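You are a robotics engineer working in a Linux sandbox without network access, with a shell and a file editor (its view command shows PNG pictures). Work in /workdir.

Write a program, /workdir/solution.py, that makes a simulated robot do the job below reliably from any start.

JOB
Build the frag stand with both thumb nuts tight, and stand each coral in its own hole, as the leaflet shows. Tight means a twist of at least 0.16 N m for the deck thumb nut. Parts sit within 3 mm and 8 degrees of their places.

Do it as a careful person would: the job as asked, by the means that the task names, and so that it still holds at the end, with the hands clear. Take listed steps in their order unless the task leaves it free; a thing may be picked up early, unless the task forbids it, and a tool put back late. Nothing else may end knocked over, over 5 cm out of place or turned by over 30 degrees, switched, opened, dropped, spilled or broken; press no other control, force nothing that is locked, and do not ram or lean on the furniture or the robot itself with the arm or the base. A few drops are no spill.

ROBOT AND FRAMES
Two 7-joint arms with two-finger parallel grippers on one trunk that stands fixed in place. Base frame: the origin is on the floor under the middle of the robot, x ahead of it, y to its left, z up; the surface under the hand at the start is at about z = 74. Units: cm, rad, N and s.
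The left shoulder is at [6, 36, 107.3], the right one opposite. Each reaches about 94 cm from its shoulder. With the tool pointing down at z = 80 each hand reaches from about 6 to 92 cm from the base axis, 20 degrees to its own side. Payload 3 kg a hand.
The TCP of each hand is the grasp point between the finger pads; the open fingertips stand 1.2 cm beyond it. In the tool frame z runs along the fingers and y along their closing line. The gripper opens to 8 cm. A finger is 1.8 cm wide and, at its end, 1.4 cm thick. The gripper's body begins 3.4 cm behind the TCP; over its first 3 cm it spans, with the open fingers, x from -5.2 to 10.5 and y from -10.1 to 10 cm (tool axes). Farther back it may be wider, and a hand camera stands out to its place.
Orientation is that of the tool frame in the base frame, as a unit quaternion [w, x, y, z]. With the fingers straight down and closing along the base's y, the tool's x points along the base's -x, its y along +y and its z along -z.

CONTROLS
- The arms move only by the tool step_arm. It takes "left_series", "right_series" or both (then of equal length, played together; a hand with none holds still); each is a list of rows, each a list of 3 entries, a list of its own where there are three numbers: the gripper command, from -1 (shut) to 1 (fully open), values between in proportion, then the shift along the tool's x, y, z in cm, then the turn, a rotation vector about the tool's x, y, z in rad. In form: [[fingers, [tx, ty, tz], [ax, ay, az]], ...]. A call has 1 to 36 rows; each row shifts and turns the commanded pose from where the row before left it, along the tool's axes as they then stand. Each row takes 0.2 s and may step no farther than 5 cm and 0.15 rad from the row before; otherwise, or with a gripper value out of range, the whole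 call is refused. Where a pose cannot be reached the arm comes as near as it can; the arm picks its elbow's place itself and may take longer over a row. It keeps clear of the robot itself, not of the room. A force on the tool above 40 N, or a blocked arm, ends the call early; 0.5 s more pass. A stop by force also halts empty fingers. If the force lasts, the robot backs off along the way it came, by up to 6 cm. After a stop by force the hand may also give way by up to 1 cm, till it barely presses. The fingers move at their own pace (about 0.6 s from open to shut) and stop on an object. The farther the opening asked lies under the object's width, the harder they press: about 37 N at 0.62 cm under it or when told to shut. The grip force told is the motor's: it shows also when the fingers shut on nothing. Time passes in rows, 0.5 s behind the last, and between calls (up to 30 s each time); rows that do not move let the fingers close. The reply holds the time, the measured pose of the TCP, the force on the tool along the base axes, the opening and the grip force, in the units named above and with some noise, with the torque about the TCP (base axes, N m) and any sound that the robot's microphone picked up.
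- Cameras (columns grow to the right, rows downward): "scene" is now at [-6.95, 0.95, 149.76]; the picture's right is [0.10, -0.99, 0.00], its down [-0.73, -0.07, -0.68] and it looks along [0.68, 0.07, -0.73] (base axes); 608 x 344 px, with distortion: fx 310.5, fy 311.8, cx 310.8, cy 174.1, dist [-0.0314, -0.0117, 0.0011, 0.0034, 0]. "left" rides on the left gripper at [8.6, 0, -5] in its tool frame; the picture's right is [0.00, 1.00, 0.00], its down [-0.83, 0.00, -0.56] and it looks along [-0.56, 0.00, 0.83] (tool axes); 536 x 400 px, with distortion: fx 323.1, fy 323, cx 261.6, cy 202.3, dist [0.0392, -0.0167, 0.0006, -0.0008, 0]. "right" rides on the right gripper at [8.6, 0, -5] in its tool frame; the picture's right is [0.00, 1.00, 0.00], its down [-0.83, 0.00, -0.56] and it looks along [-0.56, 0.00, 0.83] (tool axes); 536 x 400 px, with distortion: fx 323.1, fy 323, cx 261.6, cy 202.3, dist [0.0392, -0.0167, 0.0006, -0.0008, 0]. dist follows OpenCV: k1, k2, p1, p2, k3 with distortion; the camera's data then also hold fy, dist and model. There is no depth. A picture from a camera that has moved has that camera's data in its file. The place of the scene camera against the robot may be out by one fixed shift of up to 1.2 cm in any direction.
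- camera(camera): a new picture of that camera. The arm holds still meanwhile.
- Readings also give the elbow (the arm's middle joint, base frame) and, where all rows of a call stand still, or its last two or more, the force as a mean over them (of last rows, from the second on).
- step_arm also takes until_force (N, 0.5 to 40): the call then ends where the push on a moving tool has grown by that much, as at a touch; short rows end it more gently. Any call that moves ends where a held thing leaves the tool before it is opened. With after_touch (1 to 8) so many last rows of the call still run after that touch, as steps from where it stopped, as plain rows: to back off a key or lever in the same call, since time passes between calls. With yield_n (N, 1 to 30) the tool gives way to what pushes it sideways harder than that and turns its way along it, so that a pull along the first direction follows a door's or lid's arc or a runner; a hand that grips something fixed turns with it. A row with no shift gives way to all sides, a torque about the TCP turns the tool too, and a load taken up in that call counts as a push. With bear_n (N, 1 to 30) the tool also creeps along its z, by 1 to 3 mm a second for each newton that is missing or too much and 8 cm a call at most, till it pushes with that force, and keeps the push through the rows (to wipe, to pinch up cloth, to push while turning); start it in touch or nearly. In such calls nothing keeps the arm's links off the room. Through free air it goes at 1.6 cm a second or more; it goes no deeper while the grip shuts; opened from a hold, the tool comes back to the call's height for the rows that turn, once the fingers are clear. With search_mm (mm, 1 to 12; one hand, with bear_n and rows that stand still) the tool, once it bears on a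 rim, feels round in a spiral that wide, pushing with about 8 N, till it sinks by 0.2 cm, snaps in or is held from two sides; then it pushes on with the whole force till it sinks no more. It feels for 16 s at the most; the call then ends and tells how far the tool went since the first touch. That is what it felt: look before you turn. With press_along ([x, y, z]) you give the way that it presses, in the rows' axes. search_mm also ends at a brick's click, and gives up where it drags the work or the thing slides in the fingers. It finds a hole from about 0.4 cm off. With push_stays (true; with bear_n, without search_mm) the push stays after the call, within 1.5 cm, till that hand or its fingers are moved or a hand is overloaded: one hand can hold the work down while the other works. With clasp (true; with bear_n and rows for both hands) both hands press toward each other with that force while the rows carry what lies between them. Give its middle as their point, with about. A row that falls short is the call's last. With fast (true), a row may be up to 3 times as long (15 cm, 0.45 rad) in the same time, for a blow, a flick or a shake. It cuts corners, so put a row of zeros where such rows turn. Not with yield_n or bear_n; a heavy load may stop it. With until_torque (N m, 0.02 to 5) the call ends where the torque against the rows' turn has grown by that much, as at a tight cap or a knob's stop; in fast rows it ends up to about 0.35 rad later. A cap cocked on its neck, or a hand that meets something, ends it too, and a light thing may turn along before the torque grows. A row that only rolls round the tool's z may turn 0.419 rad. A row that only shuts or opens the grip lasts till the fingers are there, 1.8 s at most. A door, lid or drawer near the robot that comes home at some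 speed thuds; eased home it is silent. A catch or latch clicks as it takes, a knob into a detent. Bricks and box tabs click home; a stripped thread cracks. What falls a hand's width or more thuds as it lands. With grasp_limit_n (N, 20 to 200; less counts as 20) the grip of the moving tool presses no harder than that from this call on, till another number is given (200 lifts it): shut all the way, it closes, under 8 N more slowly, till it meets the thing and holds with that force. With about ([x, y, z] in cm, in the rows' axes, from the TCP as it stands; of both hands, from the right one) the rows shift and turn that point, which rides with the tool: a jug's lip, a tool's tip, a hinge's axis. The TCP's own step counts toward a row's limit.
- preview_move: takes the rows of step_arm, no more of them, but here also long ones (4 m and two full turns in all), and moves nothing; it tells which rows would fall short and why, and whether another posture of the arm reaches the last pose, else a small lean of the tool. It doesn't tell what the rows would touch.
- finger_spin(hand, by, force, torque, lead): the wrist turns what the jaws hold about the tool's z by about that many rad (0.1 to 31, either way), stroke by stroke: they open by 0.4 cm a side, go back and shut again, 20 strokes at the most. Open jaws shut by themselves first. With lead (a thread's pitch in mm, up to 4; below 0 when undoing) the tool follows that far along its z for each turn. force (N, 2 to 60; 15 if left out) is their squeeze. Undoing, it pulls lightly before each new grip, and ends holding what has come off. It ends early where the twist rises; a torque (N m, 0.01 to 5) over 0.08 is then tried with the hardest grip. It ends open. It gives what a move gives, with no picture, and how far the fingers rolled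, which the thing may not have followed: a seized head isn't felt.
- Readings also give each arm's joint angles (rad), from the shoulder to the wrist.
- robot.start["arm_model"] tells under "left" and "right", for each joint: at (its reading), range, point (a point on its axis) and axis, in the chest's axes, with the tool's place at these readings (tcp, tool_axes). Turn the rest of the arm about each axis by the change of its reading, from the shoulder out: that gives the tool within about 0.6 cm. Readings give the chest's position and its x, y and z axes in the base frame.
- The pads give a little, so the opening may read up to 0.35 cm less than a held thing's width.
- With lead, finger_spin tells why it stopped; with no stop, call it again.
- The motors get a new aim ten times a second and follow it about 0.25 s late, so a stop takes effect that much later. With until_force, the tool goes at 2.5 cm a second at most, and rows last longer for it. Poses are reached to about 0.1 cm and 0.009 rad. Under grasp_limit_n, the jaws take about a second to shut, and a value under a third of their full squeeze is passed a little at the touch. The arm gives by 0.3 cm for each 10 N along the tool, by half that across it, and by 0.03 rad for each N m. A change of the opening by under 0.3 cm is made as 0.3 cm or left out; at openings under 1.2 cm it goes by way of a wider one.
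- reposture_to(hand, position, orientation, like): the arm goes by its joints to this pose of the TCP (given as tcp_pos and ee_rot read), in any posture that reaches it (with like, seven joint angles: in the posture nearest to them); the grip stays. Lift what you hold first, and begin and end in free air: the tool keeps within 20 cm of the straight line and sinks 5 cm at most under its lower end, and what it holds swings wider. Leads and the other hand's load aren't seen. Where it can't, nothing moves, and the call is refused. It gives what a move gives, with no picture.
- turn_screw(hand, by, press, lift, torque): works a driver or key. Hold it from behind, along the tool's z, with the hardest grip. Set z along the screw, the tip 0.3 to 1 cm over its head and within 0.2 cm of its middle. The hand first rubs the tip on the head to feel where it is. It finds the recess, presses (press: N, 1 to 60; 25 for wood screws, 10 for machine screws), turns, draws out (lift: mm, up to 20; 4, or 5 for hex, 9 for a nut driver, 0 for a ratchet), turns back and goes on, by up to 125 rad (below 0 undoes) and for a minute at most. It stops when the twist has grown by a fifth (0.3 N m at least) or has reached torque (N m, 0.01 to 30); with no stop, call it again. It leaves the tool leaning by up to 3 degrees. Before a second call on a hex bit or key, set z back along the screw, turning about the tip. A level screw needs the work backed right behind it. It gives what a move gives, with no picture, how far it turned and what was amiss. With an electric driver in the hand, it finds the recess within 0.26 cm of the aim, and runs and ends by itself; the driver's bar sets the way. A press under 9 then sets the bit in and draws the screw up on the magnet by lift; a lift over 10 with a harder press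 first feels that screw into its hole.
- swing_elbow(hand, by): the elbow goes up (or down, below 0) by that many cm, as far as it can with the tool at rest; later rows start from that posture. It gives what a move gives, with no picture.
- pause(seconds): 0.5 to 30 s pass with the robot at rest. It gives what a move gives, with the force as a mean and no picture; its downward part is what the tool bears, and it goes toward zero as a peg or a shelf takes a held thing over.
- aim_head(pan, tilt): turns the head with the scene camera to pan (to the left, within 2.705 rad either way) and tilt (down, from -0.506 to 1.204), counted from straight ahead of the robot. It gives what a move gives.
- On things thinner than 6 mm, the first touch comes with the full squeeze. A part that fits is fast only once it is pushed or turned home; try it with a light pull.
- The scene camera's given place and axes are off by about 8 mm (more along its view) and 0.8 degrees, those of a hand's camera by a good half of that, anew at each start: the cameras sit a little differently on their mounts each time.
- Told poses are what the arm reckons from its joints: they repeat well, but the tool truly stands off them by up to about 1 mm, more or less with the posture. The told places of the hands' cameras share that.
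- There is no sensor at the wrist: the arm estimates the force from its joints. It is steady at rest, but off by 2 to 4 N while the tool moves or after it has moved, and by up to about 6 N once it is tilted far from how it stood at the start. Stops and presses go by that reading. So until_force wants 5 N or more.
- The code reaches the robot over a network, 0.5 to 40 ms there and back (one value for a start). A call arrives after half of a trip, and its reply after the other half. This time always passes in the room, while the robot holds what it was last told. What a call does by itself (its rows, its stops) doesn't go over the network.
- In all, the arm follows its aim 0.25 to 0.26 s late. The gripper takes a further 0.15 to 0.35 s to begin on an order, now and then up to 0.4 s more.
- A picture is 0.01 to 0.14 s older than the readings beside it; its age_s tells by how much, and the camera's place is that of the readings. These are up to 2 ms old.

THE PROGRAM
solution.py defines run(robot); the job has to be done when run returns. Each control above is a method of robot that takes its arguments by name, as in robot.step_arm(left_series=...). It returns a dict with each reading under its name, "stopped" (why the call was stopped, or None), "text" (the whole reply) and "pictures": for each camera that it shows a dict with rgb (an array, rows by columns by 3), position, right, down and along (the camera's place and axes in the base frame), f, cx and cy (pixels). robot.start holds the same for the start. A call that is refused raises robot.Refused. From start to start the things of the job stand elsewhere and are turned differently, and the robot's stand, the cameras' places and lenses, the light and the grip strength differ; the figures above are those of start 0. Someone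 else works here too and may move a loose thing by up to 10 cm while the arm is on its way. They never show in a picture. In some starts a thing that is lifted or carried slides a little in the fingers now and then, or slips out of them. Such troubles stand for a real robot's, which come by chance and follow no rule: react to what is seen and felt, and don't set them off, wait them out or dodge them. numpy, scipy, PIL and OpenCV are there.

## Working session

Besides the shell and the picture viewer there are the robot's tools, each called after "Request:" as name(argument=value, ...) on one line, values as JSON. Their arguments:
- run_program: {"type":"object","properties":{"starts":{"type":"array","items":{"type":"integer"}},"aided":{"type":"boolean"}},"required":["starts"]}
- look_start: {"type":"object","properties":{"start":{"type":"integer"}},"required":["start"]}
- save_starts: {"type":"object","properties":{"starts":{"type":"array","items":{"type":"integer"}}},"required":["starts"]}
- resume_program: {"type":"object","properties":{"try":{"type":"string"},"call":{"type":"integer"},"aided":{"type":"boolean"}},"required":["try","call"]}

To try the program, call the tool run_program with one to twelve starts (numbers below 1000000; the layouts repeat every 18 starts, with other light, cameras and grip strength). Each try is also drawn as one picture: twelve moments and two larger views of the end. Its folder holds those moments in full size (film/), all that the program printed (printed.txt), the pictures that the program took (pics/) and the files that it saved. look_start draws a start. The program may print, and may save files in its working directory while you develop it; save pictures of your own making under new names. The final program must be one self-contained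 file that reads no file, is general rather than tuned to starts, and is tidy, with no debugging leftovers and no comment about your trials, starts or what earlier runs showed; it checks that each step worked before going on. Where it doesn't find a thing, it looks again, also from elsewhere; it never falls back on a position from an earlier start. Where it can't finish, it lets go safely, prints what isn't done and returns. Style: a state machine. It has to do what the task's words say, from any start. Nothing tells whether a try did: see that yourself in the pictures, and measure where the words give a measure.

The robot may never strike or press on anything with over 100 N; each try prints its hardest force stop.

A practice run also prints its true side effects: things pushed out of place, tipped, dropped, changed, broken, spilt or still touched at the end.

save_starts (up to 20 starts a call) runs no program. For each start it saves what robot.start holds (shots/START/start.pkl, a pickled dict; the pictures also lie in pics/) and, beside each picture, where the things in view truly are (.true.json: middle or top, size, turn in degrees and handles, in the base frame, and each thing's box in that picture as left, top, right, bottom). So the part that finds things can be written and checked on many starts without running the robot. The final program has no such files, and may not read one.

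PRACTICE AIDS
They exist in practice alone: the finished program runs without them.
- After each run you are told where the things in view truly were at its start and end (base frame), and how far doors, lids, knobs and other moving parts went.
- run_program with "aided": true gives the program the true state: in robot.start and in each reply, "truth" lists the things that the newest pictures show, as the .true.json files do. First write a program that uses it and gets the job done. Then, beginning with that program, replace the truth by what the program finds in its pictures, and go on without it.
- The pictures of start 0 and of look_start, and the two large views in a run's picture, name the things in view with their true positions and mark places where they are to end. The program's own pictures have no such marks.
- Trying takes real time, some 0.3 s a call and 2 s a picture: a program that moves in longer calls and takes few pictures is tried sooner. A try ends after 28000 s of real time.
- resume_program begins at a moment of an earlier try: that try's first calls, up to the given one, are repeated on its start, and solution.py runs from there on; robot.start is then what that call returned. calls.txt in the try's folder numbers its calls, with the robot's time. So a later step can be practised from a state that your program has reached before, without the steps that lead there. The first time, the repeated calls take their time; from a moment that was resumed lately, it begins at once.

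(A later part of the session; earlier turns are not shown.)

```bash
cd /workdir && wc -l dev/p*.py && cat dev/build.sh && cat dev/p1_base.py dev/p2_view.py
```

```text
   139 dev/p1_base.py
   267 dev/p2_view.py
   245 dev/p3_plates.py
   285 dev/p4_parts.py
   259 dev/p5_arm.py
   540 dev/p6_plan.py
   524 dev/p7_job.py
  2259 total
#!/bin/bash
# build.sh [debug]
cd /workdir; cat dev/p[0-9]*.py > solution.py
if [ "$1" = debug ]; then cat dev/debug.py >> solution.py; python3 - >> solution.py <<'E'
import pickle
s=pickle.load(open('/workdir/shots/0/start.pkl','rb')); print('_MODEL =',repr({k:s[k] for k in('arm_model','chest position','chest axes')}))
E
[ -n "$2" ] && cat $2 >> solution.py
fi
python3 -c "import ast;ast.parse(open('/workdir/solution.py').read())"; wc -l solution.py
"""Build the frag stand and stand each coral in its hole.

The hand cameras survey the table and are calibrated on the holes of the white plates.  Each part
is found by fitting its shape to the pictures, taken with a grip that a collision model allows,
and felt into its place.  A state machine runs the steps in the leaflet's order and checks each.
Lengths are in cm, angles in rad.
"""
import collections
import itertools
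import math
from dataclasses import dataclass, field, replace

import cv2
import numpy as np
from scipy import ndimage, optimize, spatial
from scipy.spatial.transform import Rotation

# ---------------------------------------------------------------- the kit

TABLE = 74.0
HANDS = ("left", "right")
UP = np.array([0.0, 0.0, 1.0])

THICK = 0.8
BASE_TOP, BASE_HALF = 77.0, (15.0, 6.2)
STUDS, STUD_TOP, STUD_RADIUS = ((-13.5, 3.3), (13.5, 3.3)), 82.7, 0.3
BASE_HOLES = tuple((u, -3.7) for u in (-12.0, -7.2, -2.4, 2.4, 7.2, 12.0))
DECK_REST_TOP, DECK_TOP, DECK_HALF = 76.6, 81.8, (15.0, 2.5)
DECK_HOLES = tuple((u, 0.0) for u in (-9.2, -4.6, 0.0, 4.6, 9.2))
DECK_EYES = ((-13.5, 0.0), (13.5, 0.0))
REST_HALF = (14.0, 2.0)
STEM = 1.6
RACK_TOP, RACK_HALF = 76.4, (9.0, 6.0)
RACK_HOLES = tuple((u, v) for u in (-5.8, 0.0, 5.8) for v in (-3.0, 3.0))
BASE_BORES = tuple((u, v, 0.6) for u, v in BASE_HOLES)
DECK_BORES = tuple((u, v, 0.6) for u, v in DECK_HOLES) + tuple((u, v, 0.35) for u, v in DECK_EYES)
RACK_BORES = tuple((u, v, 0.7) for u, v in RACK_HOLES)
LEAFLET_HALF, LEAFLET_DEPTH, LEAFLET_TOP = 21.0, 14.3, 101.0


# ---------------------------------------------------------------- geometry

def unit(v):
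    return v / np.maximum(np.linalg.norm(v, axis=-1, keepdims=True), 1e-9)


def turn(vector):
    """Rotation matrix of a rotation vector."""
    return Rotation.from_rotvec(vector).as_matrix()


def turn_vector(matrix):
    return Rotation.from_matrix(matrix).as_rotvec()


def heading(angle):
    return np.array([math.cos(angle), math.sin(angle), 0.0])


def wrap(angle):
    return (angle + math.pi) % math.tau - math.pi


def pointing_down(yaw, pitch=0.0):
    """Tool axes with the fingers down; a positive pitch lowers the camera's side."""
    return turn(UP * yaw) @ turn([0.0, -pitch, 0.0]) @ np.diag([-1.0, 1.0, -1.0])


def across(axis):
    """Two unit vectors square to an axis and to each other."""
    x, y, z = axis
    sign = math.copysign(1.0, z)
    a = -1.0 / (sign + z)
    return (np.array([1.0 + sign * x * x * a, sign * x * y * a, -sign * x]),
            np.array([x * y * a, sign + y * y * a, -y]))


def ring(count):
    angles = np.arange(count) * math.tau / count
    return np.c_[np.cos(angles), np.sin(angles), np.zeros(count)]


def box_corners(low, high):
    return np.array(list(itertools.product(*zip(low, high))), float)


@dataclass(eq=False)
class Plate:
    """A level thing: the place of its middle, its turn and the height of its top."""
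    x: float
    y: float
    yaw: float
    top: float

    @property
    def axes(self):
        return turn(UP * self.yaw)

    @property
    def middle(self):
        return np.array([self.x, self.y, self.top])

    def shifted(self, change):
        return Plate(self.x + change[0], self.y + change[1], self.yaw + change[5], self.top)

    def follow(self, other):
        self.x, self.y, self.yaw = other.x, other.y, other.yaw

    def crosswise(self, line):
        """The direction across it that is nearer to a line."""
        return self.axes[:, 1] * math.copysign(1.0, self.axes[:, 1] @ line)

    def at(self, u, v, z=None):
        return self.points([[u, v, self.top if z is None else z]])[0]

    def points(self, local):
        """Base-frame places of points given as (along, across, height over the floor)."""
        return np.asarray(local, float) @ self.axes.T + [self.x, self.y, 0.0]

    def local(self, points):
        return (np.asarray(points, float) - [self.x, self.y, 0.0]) @ self.axes

    def box(self, half, low, high):
        return self.points(box_corners((-half[0], -half[1], low), (half[0], half[1], high)))


# A finger in slices: half its width, its thickness, and from where to where along the tool.
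FINGER = ((0.9, 1.33, -0.6, 1.2), (0.95, 1.7, -1.1, -0.6), (1.0, 2.1, -1.6, -1.1), (1.05, 2.6, -3.4, -1.6))


def finger_boxes(opening):
    """Both fingers as boxes (low corner, high corner) in the tool frame."""
    boxes = []
    for half_x, thick, z0, z1 in FINGER:
        boxes.append(((-half_x, opening / 2, z0), (half_x, opening / 2 + thick, z1)))
        boxes.append(((-half_x, -opening / 2 - thick, z0), (half_x, -opening / 2, z1)))
    return boxes


# ---------------------------------------------------------------- pictures

TABLE_COLOUR = np.array([0.44, 0.50, 0.55], np.float32)


class View:
    """A hand camera's picture, with the colours balanced on the table."""

    def __init__(self, picture, hand, mount, tcp, tool, opening):
        self.hand, self.mount = hand, mount
        self.tcp, self.tool, self.opening = tcp, tool, opening
        self.told_place = np.array(picture["position"], float)
        told = np.array([picture[k] for k in ("right", "down", "along")], float).T
        self.told_axes = Rotation.from_matrix(told).as_matrix()
        self.lens = np.array([[picture["f"], 0.0, picture["cx"]],
                              [0.0, picture.get("fy", picture["f"]), picture["cy"]], [0.0, 0.0, 1.0]])
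        self.dist = np.array(picture.get("dist", [0.0] * 5), float)
        self.raw = np.asarray(picture["rgb"])
        self.gain = np.ones(3, np.float32)
        self.maps = {}
        self.correct()

    @property
    def rgb(self):
        return self.raw * self.gain

    def correct(self, margin=6):
        """Apply the mount's calibration and mask the fingers."""
        self.place = self.told_place + self.told_axes @ self.mount[:3]
        self.axes = self.told_axes @ turn(self.mount[3:])
        fingers = [box_corners(*box) @ self.tool.T + self.tcp for box in finger_boxes(self.opening)]
        self.free = self.clear = ~self.cover(fingers, margin)

    def mask(self, solids):
        """Note which pixels are clear of the fingers and of some solids."""
        self.clear = self.free & ~self.cover(solids, 3)

    def balance(self, solids, fallback):
        """Scale the colours so that the bare table looks the same in every picture."""
        self.maps = {}
        rows, cols = np.mgrid[2:self.raw.shape[0]:5, 2:self.raw.shape[1]:5].reshape(2, -1)
        x, y, _ = self.on_level(np.c_[cols, rows], TABLE).T
        bare = (self.free & ~self.cover(solids, 5))[rows, cols] & (x > 40) & (x < 95) & (abs(y) < 60)
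        colours = self.raw[rows[bare], cols[bare]].astype(np.float32) + 1
        colours = colours[colours.max(axis=1) < 243]
        if len(colours) < 250:
            self.gain = fallback
            return
        blueness = colours[:, 2] / colours[:, 0]
        low, high = np.percentile(blueness, (45, 90))
        self.gain = TABLE_COLOUR / np.median(colours[(blueness >= low) & (blueness <= high)], axis=0)

    def project(self, points):
        """Pixels of points; points behind the camera land far outside the picture."""
        local = (points - self.place) @ self.axes
        depth = np.maximum(local[..., 2], 0.05)
        x, y = local[..., 0] / depth, local[..., 1] / depth
        r2 = np.minimum(x * x + y * y, 1.5)
        k1, k2, p1, p2, k3 = self.dist
        radial = 1 + r2 * (k1 + r2 * (k2 + r2 * k3))
        near = r2 < 1.5
        xd = x * radial + near * (2 * p1 * x * y + p2 * (r2 + 2 * x * x))
        yd = y * radial + near * (p1 * (r2 + 2 * y * y) + 2 * p2 * x * y)
        return np.stack([xd * self.lens[0, 0] + self.lens[0, 2], yd * self.lens[1, 1] + self.lens[1, 2]], -1)

    def normalised(self, pixels):
        return cv2.undistortPoints(np.asarray(pixels, float).reshape(-1, 1, 2), self.lens, self.dist)[:, 0]

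    def on_level(self, pixels, z):
        """Where the rays through pixels meet a level plane."""
        flat = self.normalised(pixels)
        rays = np.c_[flat, np.ones(len(flat))] @ self.axes.T
        return self.place + rays * ((z - self.place[2]) / np.minimum(rays[:, 2:], -1e-3))

    def cover(self, solids, margin=0):
        """Mask of the pixels that convex solids, each given by its corners, take up."""
        mask = np.zeros(self.raw.shape[:2], np.uint8)
        for corners in solids:
            depth = (corners - self.place) @ self.axes[:, 2]
            front, behind = depth > 1.0, depth <= 1.0
            if not front.any():
                continue
            share = (depth[front, None] - 1.0) / (depth[front, None] - depth[behind])
            cuts = corners[front, None] + share[..., None] * (corners[behind] - corners[front, None])
            pixels = self.project(np.r_[corners[front], cuts.reshape(-1, 3)])
            cv2.fillConvexPoly(mask, cv2.convexHull(np.round(pixels).astype(np.int32)), 1)
        if margin:
            mask = cv2.dilate(mask, np.ones((2 * margin + 1,) * 2, np.uint8))
        return mask > 0

    def sample(self, image, points, usable=None):
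        """Values of an image at points (a two-dimensional array of them), and where they count."""
        pixels = self.project(points).astype(np.float32)
        values = cv2.remap(image, pixels, None, cv2.INTER_LINEAR, borderMode=cv2.BORDER_REPLICATE)
        mask = (self.free if usable is None else usable).astype(np.uint8)
        return values, cv2.remap(mask, pixels, None, cv2.INTER_NEAREST) > 0

    def scale(self, points, directions):
        """Pixels per cm for small steps from points along directions."""
        return np.linalg.norm(self.project(points + 0.1 * directions) - self.project(points), axis=-1) * 10

    def edges(self, image, points, normals, reach, usable=None):
        """Offset along each normal to the steepest rise of an image, and how clear that rise is."""
        steps = np.linspace(-1.3 * reach, 1.3 * reach, 53)
        values, seen = self.sample(image, points[:, None] + steps[:, None] * normals[:, None], usable)
        rise = ndimage.gaussian_filter1d(values, 2.0, axis=1, order=1, mode="nearest")
        rows, best = np.arange(len(points)), 6 + rise[:, 6:-6].argmax(axis=1)
        before, peak, after = (rise[rows, best + k] for k in (-1, 0, 1))
        shift = np.clip((before - after) / np.minimum(2 * (before - 2 * peak + after), -1e-9), -0.5, 0.5)
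        contrast = (values[rows, best + 5] - values[rows, best - 5]) / (values[rows, best] + 0.08)
        clear = seen[:, 10:-10].all(axis=1) & (peak >= before) & (peak >= after)
        return steps[best] + shift * (steps[1] - steps[0]), np.clip(contrast / 0.15, 0, 1) * clear


def nearest_views(views, point, count):
    showing = [view for view in views if view.sample(view.raw, point + ring(4)[None] * 1.2)[1].all()]
    return sorted(showing, key=lambda view: np.linalg.norm(view.place - point))[:count]


def robust_solve(rows, targets, weights, scale, damping):
    """Weighted linear least squares that lets outliers go; also gives the final weights."""
    used = weights
    for spread in (4 * scale, 2 * scale, scale, scale, scale):
        solution = np.linalg.solve(rows.T @ (rows * used[:, None]) + np.diag(damping), rows.T @ (used * targets))
        used = weights / (1 + ((rows @ solution - targets) / spread) ** 2) ** 2
    return solution, used


CELL = 0.4
GRID = np.stack(np.meshgrid(np.arange(26.0, 112.0, CELL), np.arange(-74.0, 74.0, CELL), [0.0], indexing="ij"), -1)[:, :, 0]


def top_down(views, images, z):
    """The mean of several pictures' maps, laid on the grid at a height."""
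    total, count = np.zeros((2, *GRID.shape[:2]), np.float32)
    for view, image in zip(views, images):
        values, seen = view.sample(image, GRID + UP * z)
        total += values * seen
        count += seen
    return total / (count + 0.7)


def best_match(layers, yaws, reach, x_range):
    """Score, place and turn at which patterns, functions of (along, across), suit their maps best."""
    span = np.arange(-int(reach / CELL), int(reach / CELL) + 1) * CELL
    dx, dy = np.meshgrid(span, span, indexing="ij")
    allowed = (GRID[..., 0] > x_range[0]) & (GRID[..., 0] < x_range[1]) & (abs(GRID[..., 1]) < 42)
    best = (-np.inf, 0.0, 0.0, 0.0)
    for yaw in yaws:
        c, s = math.cos(yaw), math.sin(yaw)
        score = np.where(allowed, 0.0, -9.0)
        for image, pattern in layers:
            kernel = pattern(c * dx + s * dy, c * dy - s * dx).astype(np.float32)
            score += cv2.filter2D(image, -1, kernel / abs(kernel).sum(), borderType=cv2.BORDER_REPLICATE)
        i, j = np.unravel_index(score.argmax(), score.shape)
        best = max(best, (score[i, j], *GRID[i, j, :2], yaw))
    return best


# ---------------------------------------------------------------- white plates and calibration

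def fit_hole(view, brightness, centre, radius):
    """Centre and radius of the dark round hole near a point, or None."""
    spokes, centre = ring(32), centre.copy()
    for reach in (0.3, 0.2):
        offsets, weights = view.edges(brightness, centre + radius * spokes, spokes, reach)
        if weights.sum() < 26:
            return None
        step, used = robust_solve(np.c_[spokes[:, :2], np.ones(32)], offsets, weights, 0.05, [1e-3] * 3)
        centre[:2] += step[:2]
        radius += step[2]
    return (centre, radius) if used.sum() > 20 and 0.25 < radius < 0.85 else None


def find_holes(view, level=RACK_TOP):
    """Holes in the white plates that a picture shows, as points at the plates' height."""
    red = np.ascontiguousarray(view.rgb[..., 0])
    around = cv2.morphologyEx(cv2.GaussianBlur(red, (0, 0), 1), cv2.MORPH_CLOSE, np.ones((41, 41), np.uint8))
    dark = (red < 0.7 * around) & (around > TABLE_COLOUR[0]) & view.free
    _, _, stats, middles = cv2.connectedComponentsWithStats(dark.astype(np.uint8))
    holes = []
    for area, pixel in zip(stats[1:, cv2.CC_STAT_AREA], middles[1:]):
        centre, right, below = view.on_level(pixel + np.array([[0, 0], [1, 0], [0, 1]]), level)
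        radius = math.sqrt(area * abs(np.cross(right - centre, below - centre)[2]) / math.pi)
        hole = fit_hole(view, red, centre, radius) if area > 12 and 0.2 < radius < 0.9 else None
        if hole:
            holes.append(hole[0])
    return holes


def match_holes(holes, pattern, pitch, top):
    """The plate whose pattern explains most holes, and how many of its own holes were met."""
    local = np.c_[pattern, np.full(len(pattern), top)]
    best = (0.0, 0, None)
    for a, b in itertools.permutations(holes, 2):
        if abs(np.linalg.norm(b - a) - 2 * pitch) < 0.6 and (b - a)[0] >= 0:
            yaw = math.atan2(b[1] - a[1], b[0] - a[0])
            offsets = local[:, :2] @ turn(UP * yaw)[:2, :2].T
            middles = (a + b)[:2] / 2 - offsets
            gaps = np.linalg.norm((middles[:, None] + offsets)[:, :, None] - holes[:, :2], axis=-1).min(axis=2)
            scores = np.clip(1.5 - gaps, 0, 1).sum(axis=1)
            k = scores.argmax()
            if scores[k] > best[0]:
                best = (scores[k], int((gaps[k] < 1.0).sum()), Plate(*middles[k], yaw, top))
    return best[2], best[1]


def merge_holes(holes):
    """One place for each hole, out of the sightings in several pictures."""
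    groups = []
    for hole in holes:
        group = next((g for g in groups if np.linalg.norm(np.mean(g, axis=0) - hole) < 1.5), None)
        if group is None:
            groups.append([hole])
        else:
            group.append(hole)
    return np.array([np.mean(g, axis=0) for g in groups]).reshape(-1, 3)


def find_white_plates(views, calibrate=False):
    """The deck on its rest and the racks; can fit the cameras' mounts to their holes on the way."""
    sightings = [(view, hole) for view in views for hole in find_holes(view)]
    holes = merge_holes([hole for _, hole in sightings])
    plates, matches = [], []
    for pattern, pitch, top, least in ((DECK_HOLES + DECK_EYES, 4.6, DECK_REST_TOP, 6),
                                       (RACK_HOLES, 5.8, RACK_TOP, 5), (RACK_HOLES, 5.8, RACK_TOP, 5)):
        plate, met = match_holes(holes, pattern, pitch, top)
        if met < least:
            continue
        for u, v in pattern:
            holes = holes[np.linalg.norm(holes - plate.at(u, v), axis=1) > 1.5]
            matches += [(len(plates), u, v, view, view.normalised(view.project(hole))[0])
                        for view, hole in sightings if np.linalg.norm(hole - plate.at(u, v)) < 1.6]
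        plates.append(plate)
    if calibrate and matches:
        adjust_bundle(views, plates, matches)
    decks = [p for p in plates if p.top == DECK_REST_TOP]
    return (decks[0] if decks else None), [p for p in plates if p.top == RACK_TOP]


def adjust_bundle(views, plates, matches):
    """Refine the plates' places and both cameras' mounts together."""
    index, u, v, seen_by, seen = zip(*matches)
    index, u, v, seen = map(np.array, (index, u, v, seen))
    side = np.array([HANDS.index(view.hand) for view in seen_by])
    places = np.array([view.told_place for view in seen_by])
    axes = np.array([view.told_axes for view in seen_by])
    tops = np.array([plate.top for plate in plates])[index]
    spread = np.tile([0.5] * 3 + [0.008] * 3, 2)

    def errors(values):
        mounts = values[:12].reshape(2, 6)
        x, y, yaw = values[12:].reshape(-1, 3)[index].T
        points = np.c_[x + u * np.cos(yaw) - v * np.sin(yaw), y + u * np.sin(yaw) + v * np.cos(yaw), tops]
        local = np.einsum("ni,nij->nj", points - places, axes) - mounts[side, :3]
        local = np.einsum("ni,nij->nj", local, turn(mounts[:, 3:])[side])
        return np.r_[((local[:, :2] / local[:, 2:] - seen) / 0.0015).ravel(), values[:12] / spread]

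    start = np.r_[np.zeros(12), np.ravel([(p.x, p.y, p.yaw) for p in plates])]
    values = optimize.least_squares(errors, start, loss="soft_l1", f_scale=1.5, x_scale="jac").x
    for plate, (x, y, yaw) in zip(plates, values[12:].reshape(-1, 3)):
        plate.x, plate.y, plate.yaw = x, y, yaw
    for view in views:
        view.mount[:] = values[:12].reshape(2, 6)[HANDS.index(view.hand)]
        view.correct()
```

```bash
cd /workdir && cat dev/p3_plates.py
```

```text
# ---------------------------------------------------------------- fitting outlines
# An outline is given as marks: rows of a point on an edge and the edge's direction there.

def edge_map(view):
    """Each pixel's edge as a vector at twice the angle of its normal, of length 1 on a clear edge."""
    if "edges" not in view.maps:
        image = cv2.GaussianBlur(np.sqrt(view.rgb + 0.03), (0, 0), 1.0)
        dx, dy = (cv2.Sobel(image, -1, *order) / 8 for order in ((1, 0), (0, 1)))
        xx, yy, xy = ((a * b).sum(axis=2) for a, b in ((dx, dx), (dy, dy), (dx, dy)))
        peak = cv2.dilate(xx + yy, np.ones((5, 5), np.uint8)) + 1e-4
        view.maps["edges"] = np.dstack([xx - yy, 2 * xy]) * (view.free / peak)[..., None]
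    return view.maps["edges"]


def circle_marks(middle, axis, radius, count=40):
    spokes = ring(count)[:, :2] @ np.array(across(axis))
    return np.c_[middle + radius * spokes, np.cross(axis, spokes)]


def shown_marks(view, marks, usable):
    return marks[view.sample(view.raw, marks[None, :, :3], usable)[1][0]]


def fit_outline(views, thing, outline, freedoms, count=1500):
    """The placing whose outline lies best on the pictures' edges, and the share of it that does.

    Each freedom is a likely shift and turn; the search draws placings from them, ever more narrowly.
    """
    chance, best, share = np.random.default_rng(0), np.zeros((1, len(freedoms))), 0.0
    for spread, blur in ((1.0, 2.5), (0.4, 2.0), (0.25, 1.4), (0.15, 1.0), (0.1, 0.7), (0.05, 0.7), (0.02, 0.7)):
        draws = best[chance.integers(len(best), size=count)] + spread * chance.normal(size=(count, len(freedoms)))
        trials = np.r_[best, draws]
        centre, changes = thing.shifted(best[0] @ freedoms), (trials - best[0]) @ freedoms
        spins, met, total = turn(changes[:, 3:]).transpose(0, 2, 1), np.zeros(len(trials)), 1e-6
        for view in views:
            points, ways = np.hsplit(outline(view, centre), 2)
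            if len(points):
                du, dv = unit(view.project(points + 0.02 * ways) - view.project(points)).T
                weights = np.linalg.norm(points - view.place, axis=1, keepdims=True) ** -2
                wanted = weights * np.c_[dv * dv - du * du, -2 * du * dv]
                moved = (points - centre.middle) @ spins + centre.middle + changes[:, None, :3]
                values, seen = view.sample(cv2.GaussianBlur(edge_map(view), (0, 0), blur), moved)
                met += (values * seen[..., None]).reshape(len(trials), -1) @ wanted.ravel()
                total += weights.sum() + 6 * weights.mean() / len(views)
        shares = met * math.hypot(1.0, blur) / total
        order = np.argsort(0.015 * (trials ** 2).sum(axis=1) - shares)
        best, share = trials[order[:25]], shares[order[0]]
    return thing.shifted(best[0] @ freedoms), share


# ---------------------------------------------------------------- the large things

def mounted_deck(base):
    return Plate(*base.at(0.0, STUDS[0][1])[:2], base.yaw, DECK_TOP)


def plate_marks(view, plate, half, bores, usable):
    """A plate's upper rim, the lower rim of the sides that show, and its bores."""
    marks = [circle_marks(plate.at(u, v), UP, radius) for u, v, radius in bores]
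    for axis, sign in itertools.product((0, 1), (-1, 1)):
        outward, along = sign * plate.axes[:, axis], plate.axes[:, 1 - axis]
        steps = np.arange(0.2 - half[1 - axis], half[1 - axis], 0.4)
        rim = plate.middle + half[axis] * outward + np.outer(steps, along)
        for drop in (0.0, THICK) if (view.place - rim[0]) @ outward > 0 else (0.0,):
            marks.append(np.c_[rim - UP * drop, np.tile(along, (len(rim), 1))])
    return shown_marks(view, np.concatenate(marks), usable)


def base_outline(view, base):
    return plate_marks(view, base, BASE_HALF, BASE_BORES, view.clear)


def deck_outline(view, deck):
    return plate_marks(view, deck, DECK_HALF, DECK_BORES, view.clear)


def rack_outline(view, rack):
    return plate_marks(view, rack, RACK_HALF, RACK_BORES, view.clear)


def stand_outline(view, base):
    """The base together with the deck on it."""
    deck = mounted_deck(base)
    beside = view.clear & ~view.cover([deck.box(DECK_HALF, DECK_TOP - THICK, DECK_TOP)], 2)
    return np.r_[plate_marks(view, base, BASE_HALF, BASE_BORES, beside), deck_outline(view, deck)]


def fit_plate(views, plate, outline, shift=0.25, angle=0.012, pivot=None):
    """Fit a plate that is likely to be off by a shift, and by an angle round a pivot."""
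    lever = np.zeros(3) if pivot is None else plate.middle - pivot
    freedoms = np.r_[np.eye(6)[:2] * shift, [[*np.cross(UP * angle, lever), *UP * angle]]]
    return fit_outline(views, plate, outline, freedoms, int(100 + 900 * shift / math.sqrt(len(views))))


def track_plate(view, plate, outline, pivot):
    """Where a close picture shows a plate: about where it was, unless it clearly has been pushed."""
    near, share = fit_plate([view], plate, outline, pivot=pivot)
    far, better = fit_plate([view], fit_plate([view], plate, outline, 1.0, 0.05, pivot)[0], outline, pivot=pivot)
    pushed = better > share + 0.1 and np.linalg.norm(far.local(pivot) - plate.local(pivot)) < 2.2
    return (far, better) if pushed else (near, share)


def rectangle(half, middle=0.0):
    """The pattern of a rectangle that stands out from what is round it."""
    def pattern(u, v):
        outside = np.maximum(abs(u) - half[0], abs(v - middle) - half[1])
        return (outside < 0) - 0.7 * ((outside > 0.4) & (outside < 2.0))
    return pattern


def find_base(views, mounted):
    """The dark base, known by its row of holes or by the deck on it, or None."""
    dark, spots, white = [], [], []
    for view in views:
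        blue = cv2.GaussianBlur(view.rgb[..., 2] / TABLE_COLOUR[2], (0, 0), 0.8)
        around = cv2.morphologyEx(blue, cv2.MORPH_CLOSE, np.ones((23, 23), np.uint8))
        dark.append(np.clip((0.8 - blue) * 4, 0, 1))
        spots.append(np.clip(3 * (0.9 - blue / (around + 0.01)), 0, 1) * (around < 1.0))
        white.append(np.clip((view.rgb.min(axis=2) / TABLE_COLOUR[0] - 1.1) * 4, 0, 1))

    def holes(u, v):
        gap = np.min([np.hypot(u - hole[0], v - hole[1]) for hole in BASE_HOLES], axis=0)
        return (gap < 0.55) - 0.3 * ((gap > 0.9) & (gap < 1.35))

    plate = (top_down(views, dark, BASE_TOP), rectangle(BASE_HALF))
    guesses = ((base_outline, (top_down(views, spots, BASE_TOP), holes)),
               (stand_outline, (top_down(views, white, DECK_TOP), rectangle(DECK_HALF, STUDS[0][1]))))
    fits = []
    for outline, layer in guesses[mounted:]:
        base = Plate(*best_match([plate, layer], np.radians(np.arange(-180, 180, 3)), 19, (40, 88))[1:], BASE_TOP)
        showing = nearest_views(views, base.middle, 8)
        fits.append(fit_plate(showing, fit_plate(showing, base, outline, 0.8, 0.03)[0], outline))
    base, share = max(fits, key=lambda fit: fit[1])
    return base if share > 0.25 else None


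def find_deck(views, base):
    """The deck: on its spacers, on its rest or wherever it has come to lie; or None."""
    if fit_plate(nearest_views(views, base.middle, 8), mounted_deck(base), deck_outline, 0.08, 0.004)[1] > 0.35:
        return mounted_deck(base)
    fits = []
    for top in (DECK_REST_TOP, TABLE + THICK, BASE_TOP + THICK, 79.5):
        holes = merge_holes([hole for view in views for hole in find_holes(view, top)])
        deck, met = match_holes(holes, DECK_HOLES + DECK_EYES, 4.6, top)
        if met >= 5:
            fits.append(fit_plate(views, deck, deck_outline))
    return max(fits, key=lambda fit: fit[1])[0] if fits else None


def find_leaflet(views, solids):
    """The middle of the leaflet's front edge, turned so that `across` points up the board, or None."""
    papers = []
    for view in views:
        rgb = cv2.GaussianBlur(view.rgb, (0, 0), 0.8)
        blueness = (rgb[..., 2] - rgb[..., 0]) / (rgb[..., 2] + rgb[..., 0] + 0.05)
        papers.append(np.clip((0.06 - blueness) / 0.04, -1, 1) * (view.raw.max(axis=2) < 245) * ~view.cover(solids, 2))

    def pattern(u, v):
        width = abs(u) < LEAFLET_HALF
        beside = (abs(u) > LEAFLET_HALF + 0.5) & (abs(u) < LEAFLET_HALF + 6)
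        return (width & (v > 0) & (v < 4)) * 1.0 - (width & (v < 0) & (v > -3)) - 2.0 * (beside & (abs(v - 1) < 3))

    layers = [(top_down(views, papers, TABLE), pattern)]
    score, x, y, yaw = best_match(layers, np.radians(np.arange(-126, -53)), 29, (60, 106))
    return Plate(x, y, yaw, LEAFLET_TOP) if score > 0.25 else None


@dataclass
class Scenery:
    """The large things on the table."""
    base: Plate
    deck: Plate
    racks: list
    leaflet: Plate = None
    rest: Plate = None

    @property
    def mounted(self):
        return self.deck is not None and self.deck.top == DECK_TOP

    def slabs(self):
        """Each plate with its half sizes and the height of its underside, legs included."""
        slabs = [(self.base, BASE_HALF, TABLE), *((rack, RACK_HALF, TABLE) for rack in self.racks)]
        if self.deck:
            slabs.append((self.deck, DECK_HALF, self.deck.top - THICK))
        if self.rest:
            slabs.append((self.rest, REST_HALF, TABLE))
        return slabs

    def holes(self):
        """The mouths of all holes that take a coral."""
        plates = [(self.base, BASE_HOLES), *((rack, RACK_HOLES) for rack in self.racks)]
        return [plate.at(u, v) for plate, holes in plates + [(self.deck, DECK_HOLES)] * self.mounted for u, v in holes]

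    def solids(self):
        solids = [plate.box(half, under, plate.top) for plate, half, under in self.slabs()]
        if self.leaflet:
            section = ((0.0, TABLE), (LEAFLET_DEPTH, LEAFLET_TOP), (20.0, TABLE))
            solids.append(self.leaflet.points([(u, v, z) for u in (-LEAFLET_HALF, LEAFLET_HALF) for v, z in section]))
        return solids

    def level_at(self, point):
        """Height of the surface on which a thing seen at a point rests."""
        return max([TABLE] + [plate.top for plate, half, _ in self.slabs()
                              if point[2] > plate.top and (abs(plate.local(point)[:2]) < half).all()])

    def open_ground(self, points):
        """Which points are neither on the leaflet nor behind it."""
        if not self.leaflet:
            return np.ones(points.shape[:-1], bool)
        local = self.leaflet.local(points)
        return (local[..., 1] < 0.5) | (abs(local[..., 0]) > LEAFLET_HALF)

    def screens(self, points, rays):
        """Which rays end on a large thing, and which do so before they reach their points."""
        def on_level(z):
            return points + rays * ((z - points[:, 2:]) / np.minimum(rays[:, 2:], -1e-3))

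        over, hidden = ~self.open_ground(on_level(TABLE) + [0.8, 0.0, 0.0]), np.zeros(len(points), bool)
        for plate, half, _ in self.slabs():
            for z in (plate.top, plate.top - 0.8, plate.top - 1.6):
                inside = (abs(plate.local(on_level(z))[:, :2]) < np.add(half, 0.25)).all(axis=1)
                over |= inside
                hidden |= inside & (points[:, 2] < z)
        return over, hidden


def find_scenery(views, known=None):
    """The large things, or None. Unless they are known from earlier, the cameras are calibrated too."""
    deck, racks = find_white_plates(views, calibrate=not known)
    rest = known.rest if known else deck and replace(deck, top=deck.top - THICK)
    for rack in known.racks if known else ():
        rack, share = fit_plate(nearest_views(views, rack.middle, 6), rack, rack_outline, 0.5, 0.03)
        if share > 0.3 and len(racks) < 2 and all(np.linalg.norm(rack.middle - other.middle) > 11 for other in racks):
            racks.append(rack)
    base = find_base(views, bool(known and known.mounted))
    if base and known:
        deck = mounted_deck(base) if known.mounted else find_deck(views, base)
    if not base or not deck:
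        return None
    scenery = Scenery(base, deck, racks, None, rest)
    scenery.leaflet = find_leaflet(views, scenery.solids()) or known and known.leaflet
    return scenery
```

```bash
cd /workdir && cat dev/p4_parts.py
```

```text
# ---------------------------------------------------------------- corals, nuts and spacers

CORALS = ("branch", "dome", "polyp")
HUES = {"red": 1, "orange": 23, "yellow": 52, "green": 118, "teal": 173, "blue": 222, "purple": 267, "pink": 334}

# Each shape is a stack of cylinders: bottom, top, radius, how solid, how coloured, how bare.
PLUG = ((0.0, 1.6, 0.54, 1, 0, 1), (1.6, 2.4, 1.5, 1, 0, 1))
SHAPES = {kind: np.array(layers, np.float32) for kind, layers in {
    "branch": PLUG + ((2.4, 2.55, 1.3, 1, 1, 0), (2.55, 5.8, 0.5, 0.9, 1, 0), (3.4, 6.4, 1.1, 0.4, 1, 0)),
    "dome": PLUG + ((2.4, 3.2, 1.38, 1, 1, 0), (3.2, 3.8, 1.17, 1, 1, 0), (3.8, 4.25, 0.75, 1, 1, 0)),
    "polyp": PLUG + ((2.4, 2.55, 1.3, 1, 1, 0), (2.55, 3.5, 1.05, 0.8, 1, 0), (3.5, 4.05, 1.33, 0.85, 0.95, 0)),
    "nut": ((0.0, 0.5, 0.7, 1, 1, 0), (0.5, 1.7, 1.22, 1, 1, 0)),
    "spacer": ((0.0, 4.0, 1.08, 1, 1, 0),)}.items()}
HEIGHTS = {"branch": 6.6, "dome": 4.4, "polyp": 4.2, "nut": 1.7, "spacer": 4.0, "deck": THICK}
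# The turned pieces of each part, whose edges are sharp: bottom, top, radius.
TURNED = {"spacer": ((0.0, 4.0, 1.08),), "nut": ((0.0, 0.55, 0.78), (0.55, 1.7, 1.2)),
          **dict.fromkeys(CORALS, ((0.1, 1.6, 0.55), (1.6, 2.25, 1.51)))}
# Circles that show on each part from one end, at a bore or where the colour begins: height, radius, end.
CIRCLES = {"spacer": ((4.0, 0.49, 1), (0.0, 0.49, -1)), "nut": ((1.7, 0.33, 1), (0.0, 0.33, -1)),
           **dict.fromkeys(CORALS, ((2.4, 1.31, 1),))}


@dataclass
class Body:
    """A round part: the middle of its bottom and its axis."""
    kind: str
    colour: str
    foot: np.ndarray
    axis: np.ndarray

    def at(self, height):
        return self.foot + self.axis * height

    @property
    def middle(self):
        return self.at(HEIGHTS[self.kind] / 2)

    @property
    def heart(self):
        """The middle of its coloured piece."""
        return self.middle + self.axis * 1.2 * (self.kind in CORALS)

    @property
    def tilt(self):
        return math.acos(np.clip(self.axis[2], -1, 1))

    @property
    def plumb(self):
        return abs(self.axis[2]) == 1

    def skin(self):
        """Points all over its outside."""
        spokes = ring(14)[:, :2] @ np.array(across(self.axis))
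        rings = [self.at(z) + spokes * (radius + 0.7 * (1 - solid))
                 for low, high, radius, solid in SHAPES[self.kind][:, :4]
                 for z in np.linspace(low, high, 2 + int((high - low) / 0.9))]
        return np.concatenate([*rings, self.at(HEIGHTS[self.kind]) + spokes[::3] * 0.5, self.foot[None]])

    def gap(self, points):
        """The least distance of some points from its axis."""
        return np.linalg.norm(self.spine()[:, None] - points, axis=-1).min()

    def spine(self):
        return np.linspace(self.foot, self.at(HEIGHTS[self.kind]), 7)

    def shifted(self, change):
        """This body after a shift and a turn about its middle."""
        return self.placed(self.middle + change[:3], turn(change[3:]) @ self.axis)

    def placed(self, middle, axis):
        return Body(self.kind, self.colour, middle - axis * HEIGHTS[self.kind] / 2, axis)


def body_outline(view, body):
    """The sharp edges that a picture shows of a body."""
    if body.kind == "deck":
        along = np.cross(view.tool[:, 1], body.axis)
        marks = [circle_marks(body.at(THICK) + u * along, body.axis, radius, 20) for u, _, radius in DECK_BORES]
        return shown_marks(view, np.concatenate(marks), view.free)
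    sides = np.array(across(body.axis))
    level, height = sides @ (view.place - body.foot), body.axis @ (view.place - body.foot)
    marks = [circle_marks(body.at(z), body.axis, radius) for z, radius, end in CIRCLES[body.kind] if end * (height - z) > 0]
    for low, high, radius in TURNED[body.kind]:
        for z, capped in ((low, height < low), (high, height > high)):
            rim = circle_marks(body.at(z), body.axis, radius, int(radius * 40))
            marks.append(rim[((rim[:, :3] - body.at(z)) @ sides.T @ level > radius ** 2) != capped])
        for sign in (-1, 1):
            angle = math.atan2(level[1], level[0]) + sign * math.acos(min(1.0, radius / np.linalg.norm(level)))
            side = radius * heading(angle)[:2] @ sides
            marks.append([[*(body.at(z) + side), *body.axis] for z in np.arange(low + 0.08, high, 0.16)])
    marks = np.concatenate(marks)
    rays = marks[:, :3] + unit(view.place - marks[:, :3]) * np.arange(0.3, 6.0, 0.15)[:, None, None] - body.foot
    up, out = rays @ body.axis, np.linalg.norm(rays @ sides.T, axis=-1)
    hidden = np.any([(up > low) & (up < high) & (out < radius - 0.05) for low, high, radius in SHAPES[body.kind][:, :3]], axis=(0, 1))
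    return shown_marks(view, marks[~hidden], view.free)


def wide_areas(view, mask):
    """The parts of a mask that are too wide to belong to a coral or a spacer."""
    size = int(4.2 * view.lens[0, 0] / max(view.place[2] - TABLE - 3, 12.0)) | 1
    wide = cv2.morphologyEx(mask.astype(np.uint8), cv2.MORPH_OPEN, np.ones((size, size), np.uint8))
    return cv2.dilate(wide, np.ones((7, 7), np.uint8))


def colour_maps(view, colour):
    """How far each pixel shows a colour and a bare plug, and how much it tells about either."""
    if colour not in view.maps:
        rgb = cv2.GaussianBlur(view.rgb, (0, 0), 0.6)
        hue, saturation, value = cv2.split(cv2.cvtColor(rgb, cv2.COLOR_RGB2HSV))
        vivid = np.clip((saturation - 0.33) / 0.14, 0, 1) * np.clip(value / 0.06 - 1, 0, 1)
        warmth = (rgb[..., 0] - rgb[..., 2]) / (rgb[..., 0] + rgb[..., 2] + 0.03)
        if colour == "black":
            dark = np.clip((0.7 - rgb[..., 2] / TABLE_COLOUR[2]) / 0.2, 0, 1) * (1 - vivid * (value > 0.2))
            shadow = np.clip((-0.06 - cv2.blur(warmth, (3, 3))) / 0.04, 0, 1) * np.clip(value / 0.07 - 1.3, 0, 1)
            tells = 1 - wide_areas(view, dark > 0.1)
            maps = [dark * tells, 0 * dark, tells * (1 - 0.8 * shadow * np.minimum(2 * dark, 1)), 0 * dark]
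        else:
            gaps = abs((np.arange(361)[:, None] - list(HUES.values()) + 180) % 360 - 180)
            own = vivid * (gaps.argmin(axis=1) == list(HUES).index(colour))[hue.astype(int)]
            bare = np.clip((warmth + 0.06) / 0.08, 0, 1) * (1 - vivid)
            tells = 1 - vivid * (own == 0)
            maps = [own, bare, tells, tells * (1 - wide_areas(view, (warmth > -0.06) | (view.raw[..., 2] > 250)))]
        view.maps[colour] = np.round(np.dstack(maps) * 255).astype(np.uint8)
    return view.maps[colour] * np.float32(1 / 255)


class Sight:
    """The rays of some pictures round a place, and what each of them shows."""

    def __init__(self, views, colour, centre, scenery, pitch, radius):
        span = np.arange(-radius, radius + 0.01, pitch)
        a, b = (g[np.hypot(*np.meshgrid(span, span)) <= radius] for g in np.meshgrid(span, span))
        parts = [np.zeros((0, 10))]
        for view in views:
            first, second = across(unit(centre - view.place))
            points = centre + np.outer(a, first) + np.outer(b, second)
            values, seen = (found[0] for found in view.sample(colour_maps(view, colour), points[None], view.clear))
            rays = unit(points - view.place)
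            over, hidden = scenery.screens(points, rays)
            sharp = min(1.0, 30.0 / np.linalg.norm(centre - view.place)) ** 2
            weights = values[:, 2:] * (sharp * seen * np.where(hidden, values[:, 0], 1))[:, None]
            weights[:, 1] *= 0.7 * ~over
            if colour == "black":
                weights[:, 0] *= ~over | (values[:, 0] < 0.1)
            parts.append(np.c_[points - centre, rays, values[:, :2], weights][weights[:, 0] > 0.01])
        table = np.concatenate(parts).astype(np.float32).T.copy()
        self.centre, self.pitch = centre, pitch
        self.points, self.rays, self.shown, self.weights = table[:3], table[3:6], table[6:8], table[8:]

    def paint(self, bodies, soft):
        """What the rays would show of each of several placings of one body: colour, then plug."""
        bottom, top, radius, solid, coloured, bare = SHAPES[bodies[0].kind].T[:, :, None, None]
        feet = np.array([body.foot - self.centre for body in bodies], np.float32)
        axes = np.array([body.axis for body in bodies], np.float32)
        cos = axes @ self.rays
        sin = np.sqrt(np.maximum(1 - cos * cos, 1e-5))
        depth = -feet @ self.rays
        depth += (self.points * self.rays).sum(axis=0)
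        up = (axes @ self.points - (axes * feet).sum(axis=1)[:, None] - depth * cos) / sin
        square = (self.points ** 2).sum(axis=0) - 2 * feet @ self.points + (feet ** 2).sum(axis=1)[:, None]
        side = np.sqrt(np.maximum(square - depth * depth - up * up, 1e-5))
        beyond = abs(up - (top + bottom) / 2 * sin) - (top - bottom) / 2 * sin
        flat = radius * np.maximum(abs(cos), 0.03)
        p, q = np.maximum(beyond, 0) / flat, side / radius
        size = np.sqrt(p * p + q * q)
        gap = size * (size - 1) / np.sqrt((p / flat) ** 2 + (q / radius) ** 2)
        gap = np.maximum(np.maximum(gap, side - radius), beyond - flat)
        covers = solid * np.clip(0.5 - gap / (2 * soft), 0, 1)
        tints, images = np.stack([coloured, bare], axis=1), []
        for order in (1, -1):
            image = np.zeros((2, *cos.shape), np.float32)
            for cover, tint in zip(covers[::order], tints[::order]):
                image += cover * (tint - image)
            images.append(image)
        return np.where(cos < 0, *images).swapaxes(0, 1)

    def scores(self, bodies, soft=0.15):
        """Agreement, from 0 to 1, of each placing with the pictures."""
        painted = self.paint(bodies, soft)
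        return (2 * (self.weights * painted * self.shown).sum(axis=(1, 2))
                / ((self.weights * (painted ** 2 + self.shown ** 2)).sum(axis=(1, 2)) + 0.3 / self.pitch ** 2))

    def fit(self, body, freedoms, softs):
        """The placing that suits the pictures best; each freedom is a likely shift and turn."""
        values, nudges = np.zeros(len(freedoms)), np.diag(0.04 / np.linalg.norm(freedoms * [1, 1, 1, 2, 2, 2], axis=1))
        root = np.sqrt(self.weights).ravel() * self.pitch / 0.06
        for soft in softs:
            painted = self.paint([body.shifted((values + nudge) @ freedoms) for nudge in (0 * values, *nudges)], soft)
            painted = painted.reshape(len(painted), -1)
            slopes = (painted[1:] - painted[0]) / nudges.diagonal()[:, None] * root
            misses = (self.shown.ravel() - painted[0]) * root
            values = values + np.linalg.solve(slopes @ slopes.T + np.eye(len(values)), slopes @ misses - values)
        return body.shifted(values @ freedoms)


def freedoms_of(body):
    """How a body may be off: one that stands on either end only slides, another may also tumble."""
    if body.plumb:
        return np.eye(6)[:2] * 2.0
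    return np.r_[np.eye(6)[:3] * [[2.0], [2.0], [1.0]], np.c_[np.zeros((2, 3)), across(body.axis)]]


def refine(views, body, scenery):
    """Fit a body closely; gives it with a score from 0 to 1."""
    reach = min(3.9, 1.7 + HEIGHTS[body.kind] / 2)
    sight, freedoms = Sight(views, body.colour, body.middle, scenery, reach / 24, reach), freedoms_of(body)
    body, share = fit_outline(views, sight.fit(body, freedoms, (0.3, 0.2, 0.12, 0.12)), body_outline, 0.08 * freedoms)
    sharpness = {"spacer": share / 0.45, "nut": 0.5 + share / 1.2}.get(body.kind, 1.0)
    return body, sight.scores([body])[0] * min(1.0, sharpness)


def locate(views, kind, colour, spot, scenery):
    """How a part of this kind stands or lies with its colour at a spot, and the score of that."""
    views, level = nearest_views(views, spot, 6), scenery.level_at(spot)
    rough = Sight(views, colour, spot, scenery, *((0.25, 3.0) if kind == "nut" else (0.33, 4.6)))
    standing = Body(kind, colour, np.array([spot[0], spot[1], level]), UP)
    bodies = [rough.fit(standing, freedoms_of(standing), (0.7, 0.5, 0.3, 0.3))]
    if kind in CORALS:
        bodies += [replace(standing, foot=hole - UP * STEM) for hole in scenery.holes()
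                   if np.linalg.norm(hole - standing.foot) < 1.5]
    if kind == "nut":
        bodies.append(standing.placed(bodies[0].middle, -UP))
    if kind not in CORALS or rough.scores(bodies, 0.25).max() < 0.8:
        head, radius = (1.2, 1.5) if kind in CORALS else (0.0, 1.15)
        axes = [turn(heading(angle) * tilt) @ UP for tilt, count in ((1.6, 12), (2.5, 4 * (kind in CORALS)))
                for angle in np.linspace(0, math.tau, count, endpoint=False)]
        lying = [standing.placed(standing.foot + UP * radius - head * axis * [1, 1, 0], axis) for axis in axes]
        lying = [lying[k] for k in np.argsort(-rough.scores(lying, 0.5))[:3]]
        lying = [rough.fit(body, freedoms_of(body), (0.7, 0.6, 0.5, 0.4, 0.3, 0.3)) for body in lying]
        lying = [body for body in lying if body.tilt > 0.3 and -1.7 < body.skin()[:, 2].min() - level < 1.0]
        lying = sorted(lying, key=lambda body: -rough.scores([body], 0.25)[0])[:2 if kind == "nut" else 1]
        bodies += [body for body in lying if rough.scores([body], 0.25)[0] > rough.scores(bodies, 0.25).max() - 0.02]
    return max((refine(views, body, scenery) for body in bodies), key=lambda fit: fit[1] + 0.03 * fit[0].plumb)


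def colour_spots(views, colour, scenery):
    """The places where most pictures show a patch of a colour, the clearest first."""
    hiding = scenery.solids() if colour == "black" else scenery.solids()[len(scenery.slabs()):]
    maps = [colour_maps(view, colour)[..., 0] * (view.clear & ~view.cover(hiding, 1)) for view in views]
    levels = (75.2, 76.8, 78.5, 80.5, 83.0)
    votes = np.array([top_down(views, maps, z) for z in levels])
    votes = ndimage.gaussian_filter(votes, (0, 1.3, 1.3)) - ndimage.gaussian_filter(votes, (0, 6, 6))
    votes *= scenery.open_ground(GRID)
    peaks = np.argwhere((votes == ndimage.maximum_filter(votes, (9, 11, 11))) & (votes > 0.05))
    return [GRID[i, j] + UP * levels[k] for k, i, j in sorted(peaks, key=lambda peak: -votes[tuple(peak)])]


def find_bodies(views, colour, kinds, scenery, others):
    """The bodies that can be found of some kinds of one colour; `others` are known already."""
    def apart(points, bodies):
        return all(body.gap(points) > 1.3 for body in bodies)

    for view in views:
        view.mask([body.skin() for body in others if body.colour == colour])
    fits, best, total = {kind: [None] for kind in kinds}, [None] * len(kinds), 0.0
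    spots = [spot for spot in colour_spots(views, colour, scenery) if apart(spot, others)]
    for spot in spots[:len(kinds) + (14 if colour == "black" else 6)]:
        for kind in fits:
            body, score = locate(views, kind, colour, spot, scenery)
            if apart(body.spine()[1:-1], others):
                fits[kind].append((body, score))
        for choice in itertools.product(*(fits[kind] for kind in kinds)):
            chosen = [fit for fit in choice if fit]
            worth = sum(score - 0.5 - 0.12 * (body.tilt > 0) for body, score in chosen)
            if worth > total and all(apart(a.spine(), [b]) for (a, _), (b, _) in itertools.combinations(chosen, 2)):
                best, total = choice, worth
        if total > 0.35 * len(kinds):
            break
    found, missing = [fit[0] for fit in best if fit], [kind for kind, fit in zip(kinds, best) if not fit]
    return found + (find_bodies(views, colour, missing, scenery, others + found) if found and missing else [])


def sight_held(views, body, tcp, tool):
    """How a held part sits now: as it was or sunk a little, else slid and turned between the fingers."""
    def freedoms(shifts, sinking, turns):
        shifts = np.r_[tool.T * np.c_[shifts], [sinking * (UP - tool[:, 1] * tool[2, 1])]]
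        spins = tool.T[:2] * np.c_[turns]
        return np.r_[np.c_[shifts, np.zeros((4, 3))], np.c_[np.cross(spins, body.middle - tcp), spins]]

    lever = 0.3 if body.kind == "deck" else 1.0
    sunk, share = fit_outline(views, body, body_outline, freedoms([0.08, 0.08, 0.05], 0.3, [0.01, 0.02 * lever]))
    slid, better = fit_outline(views, body, body_outline, freedoms([0.35, 0.08, 0.2], 0.5, [0.04, 0.2 * lever]))
    return (slid, better) if share < min(0.42, better - 0.1) else (sunk, share)
```

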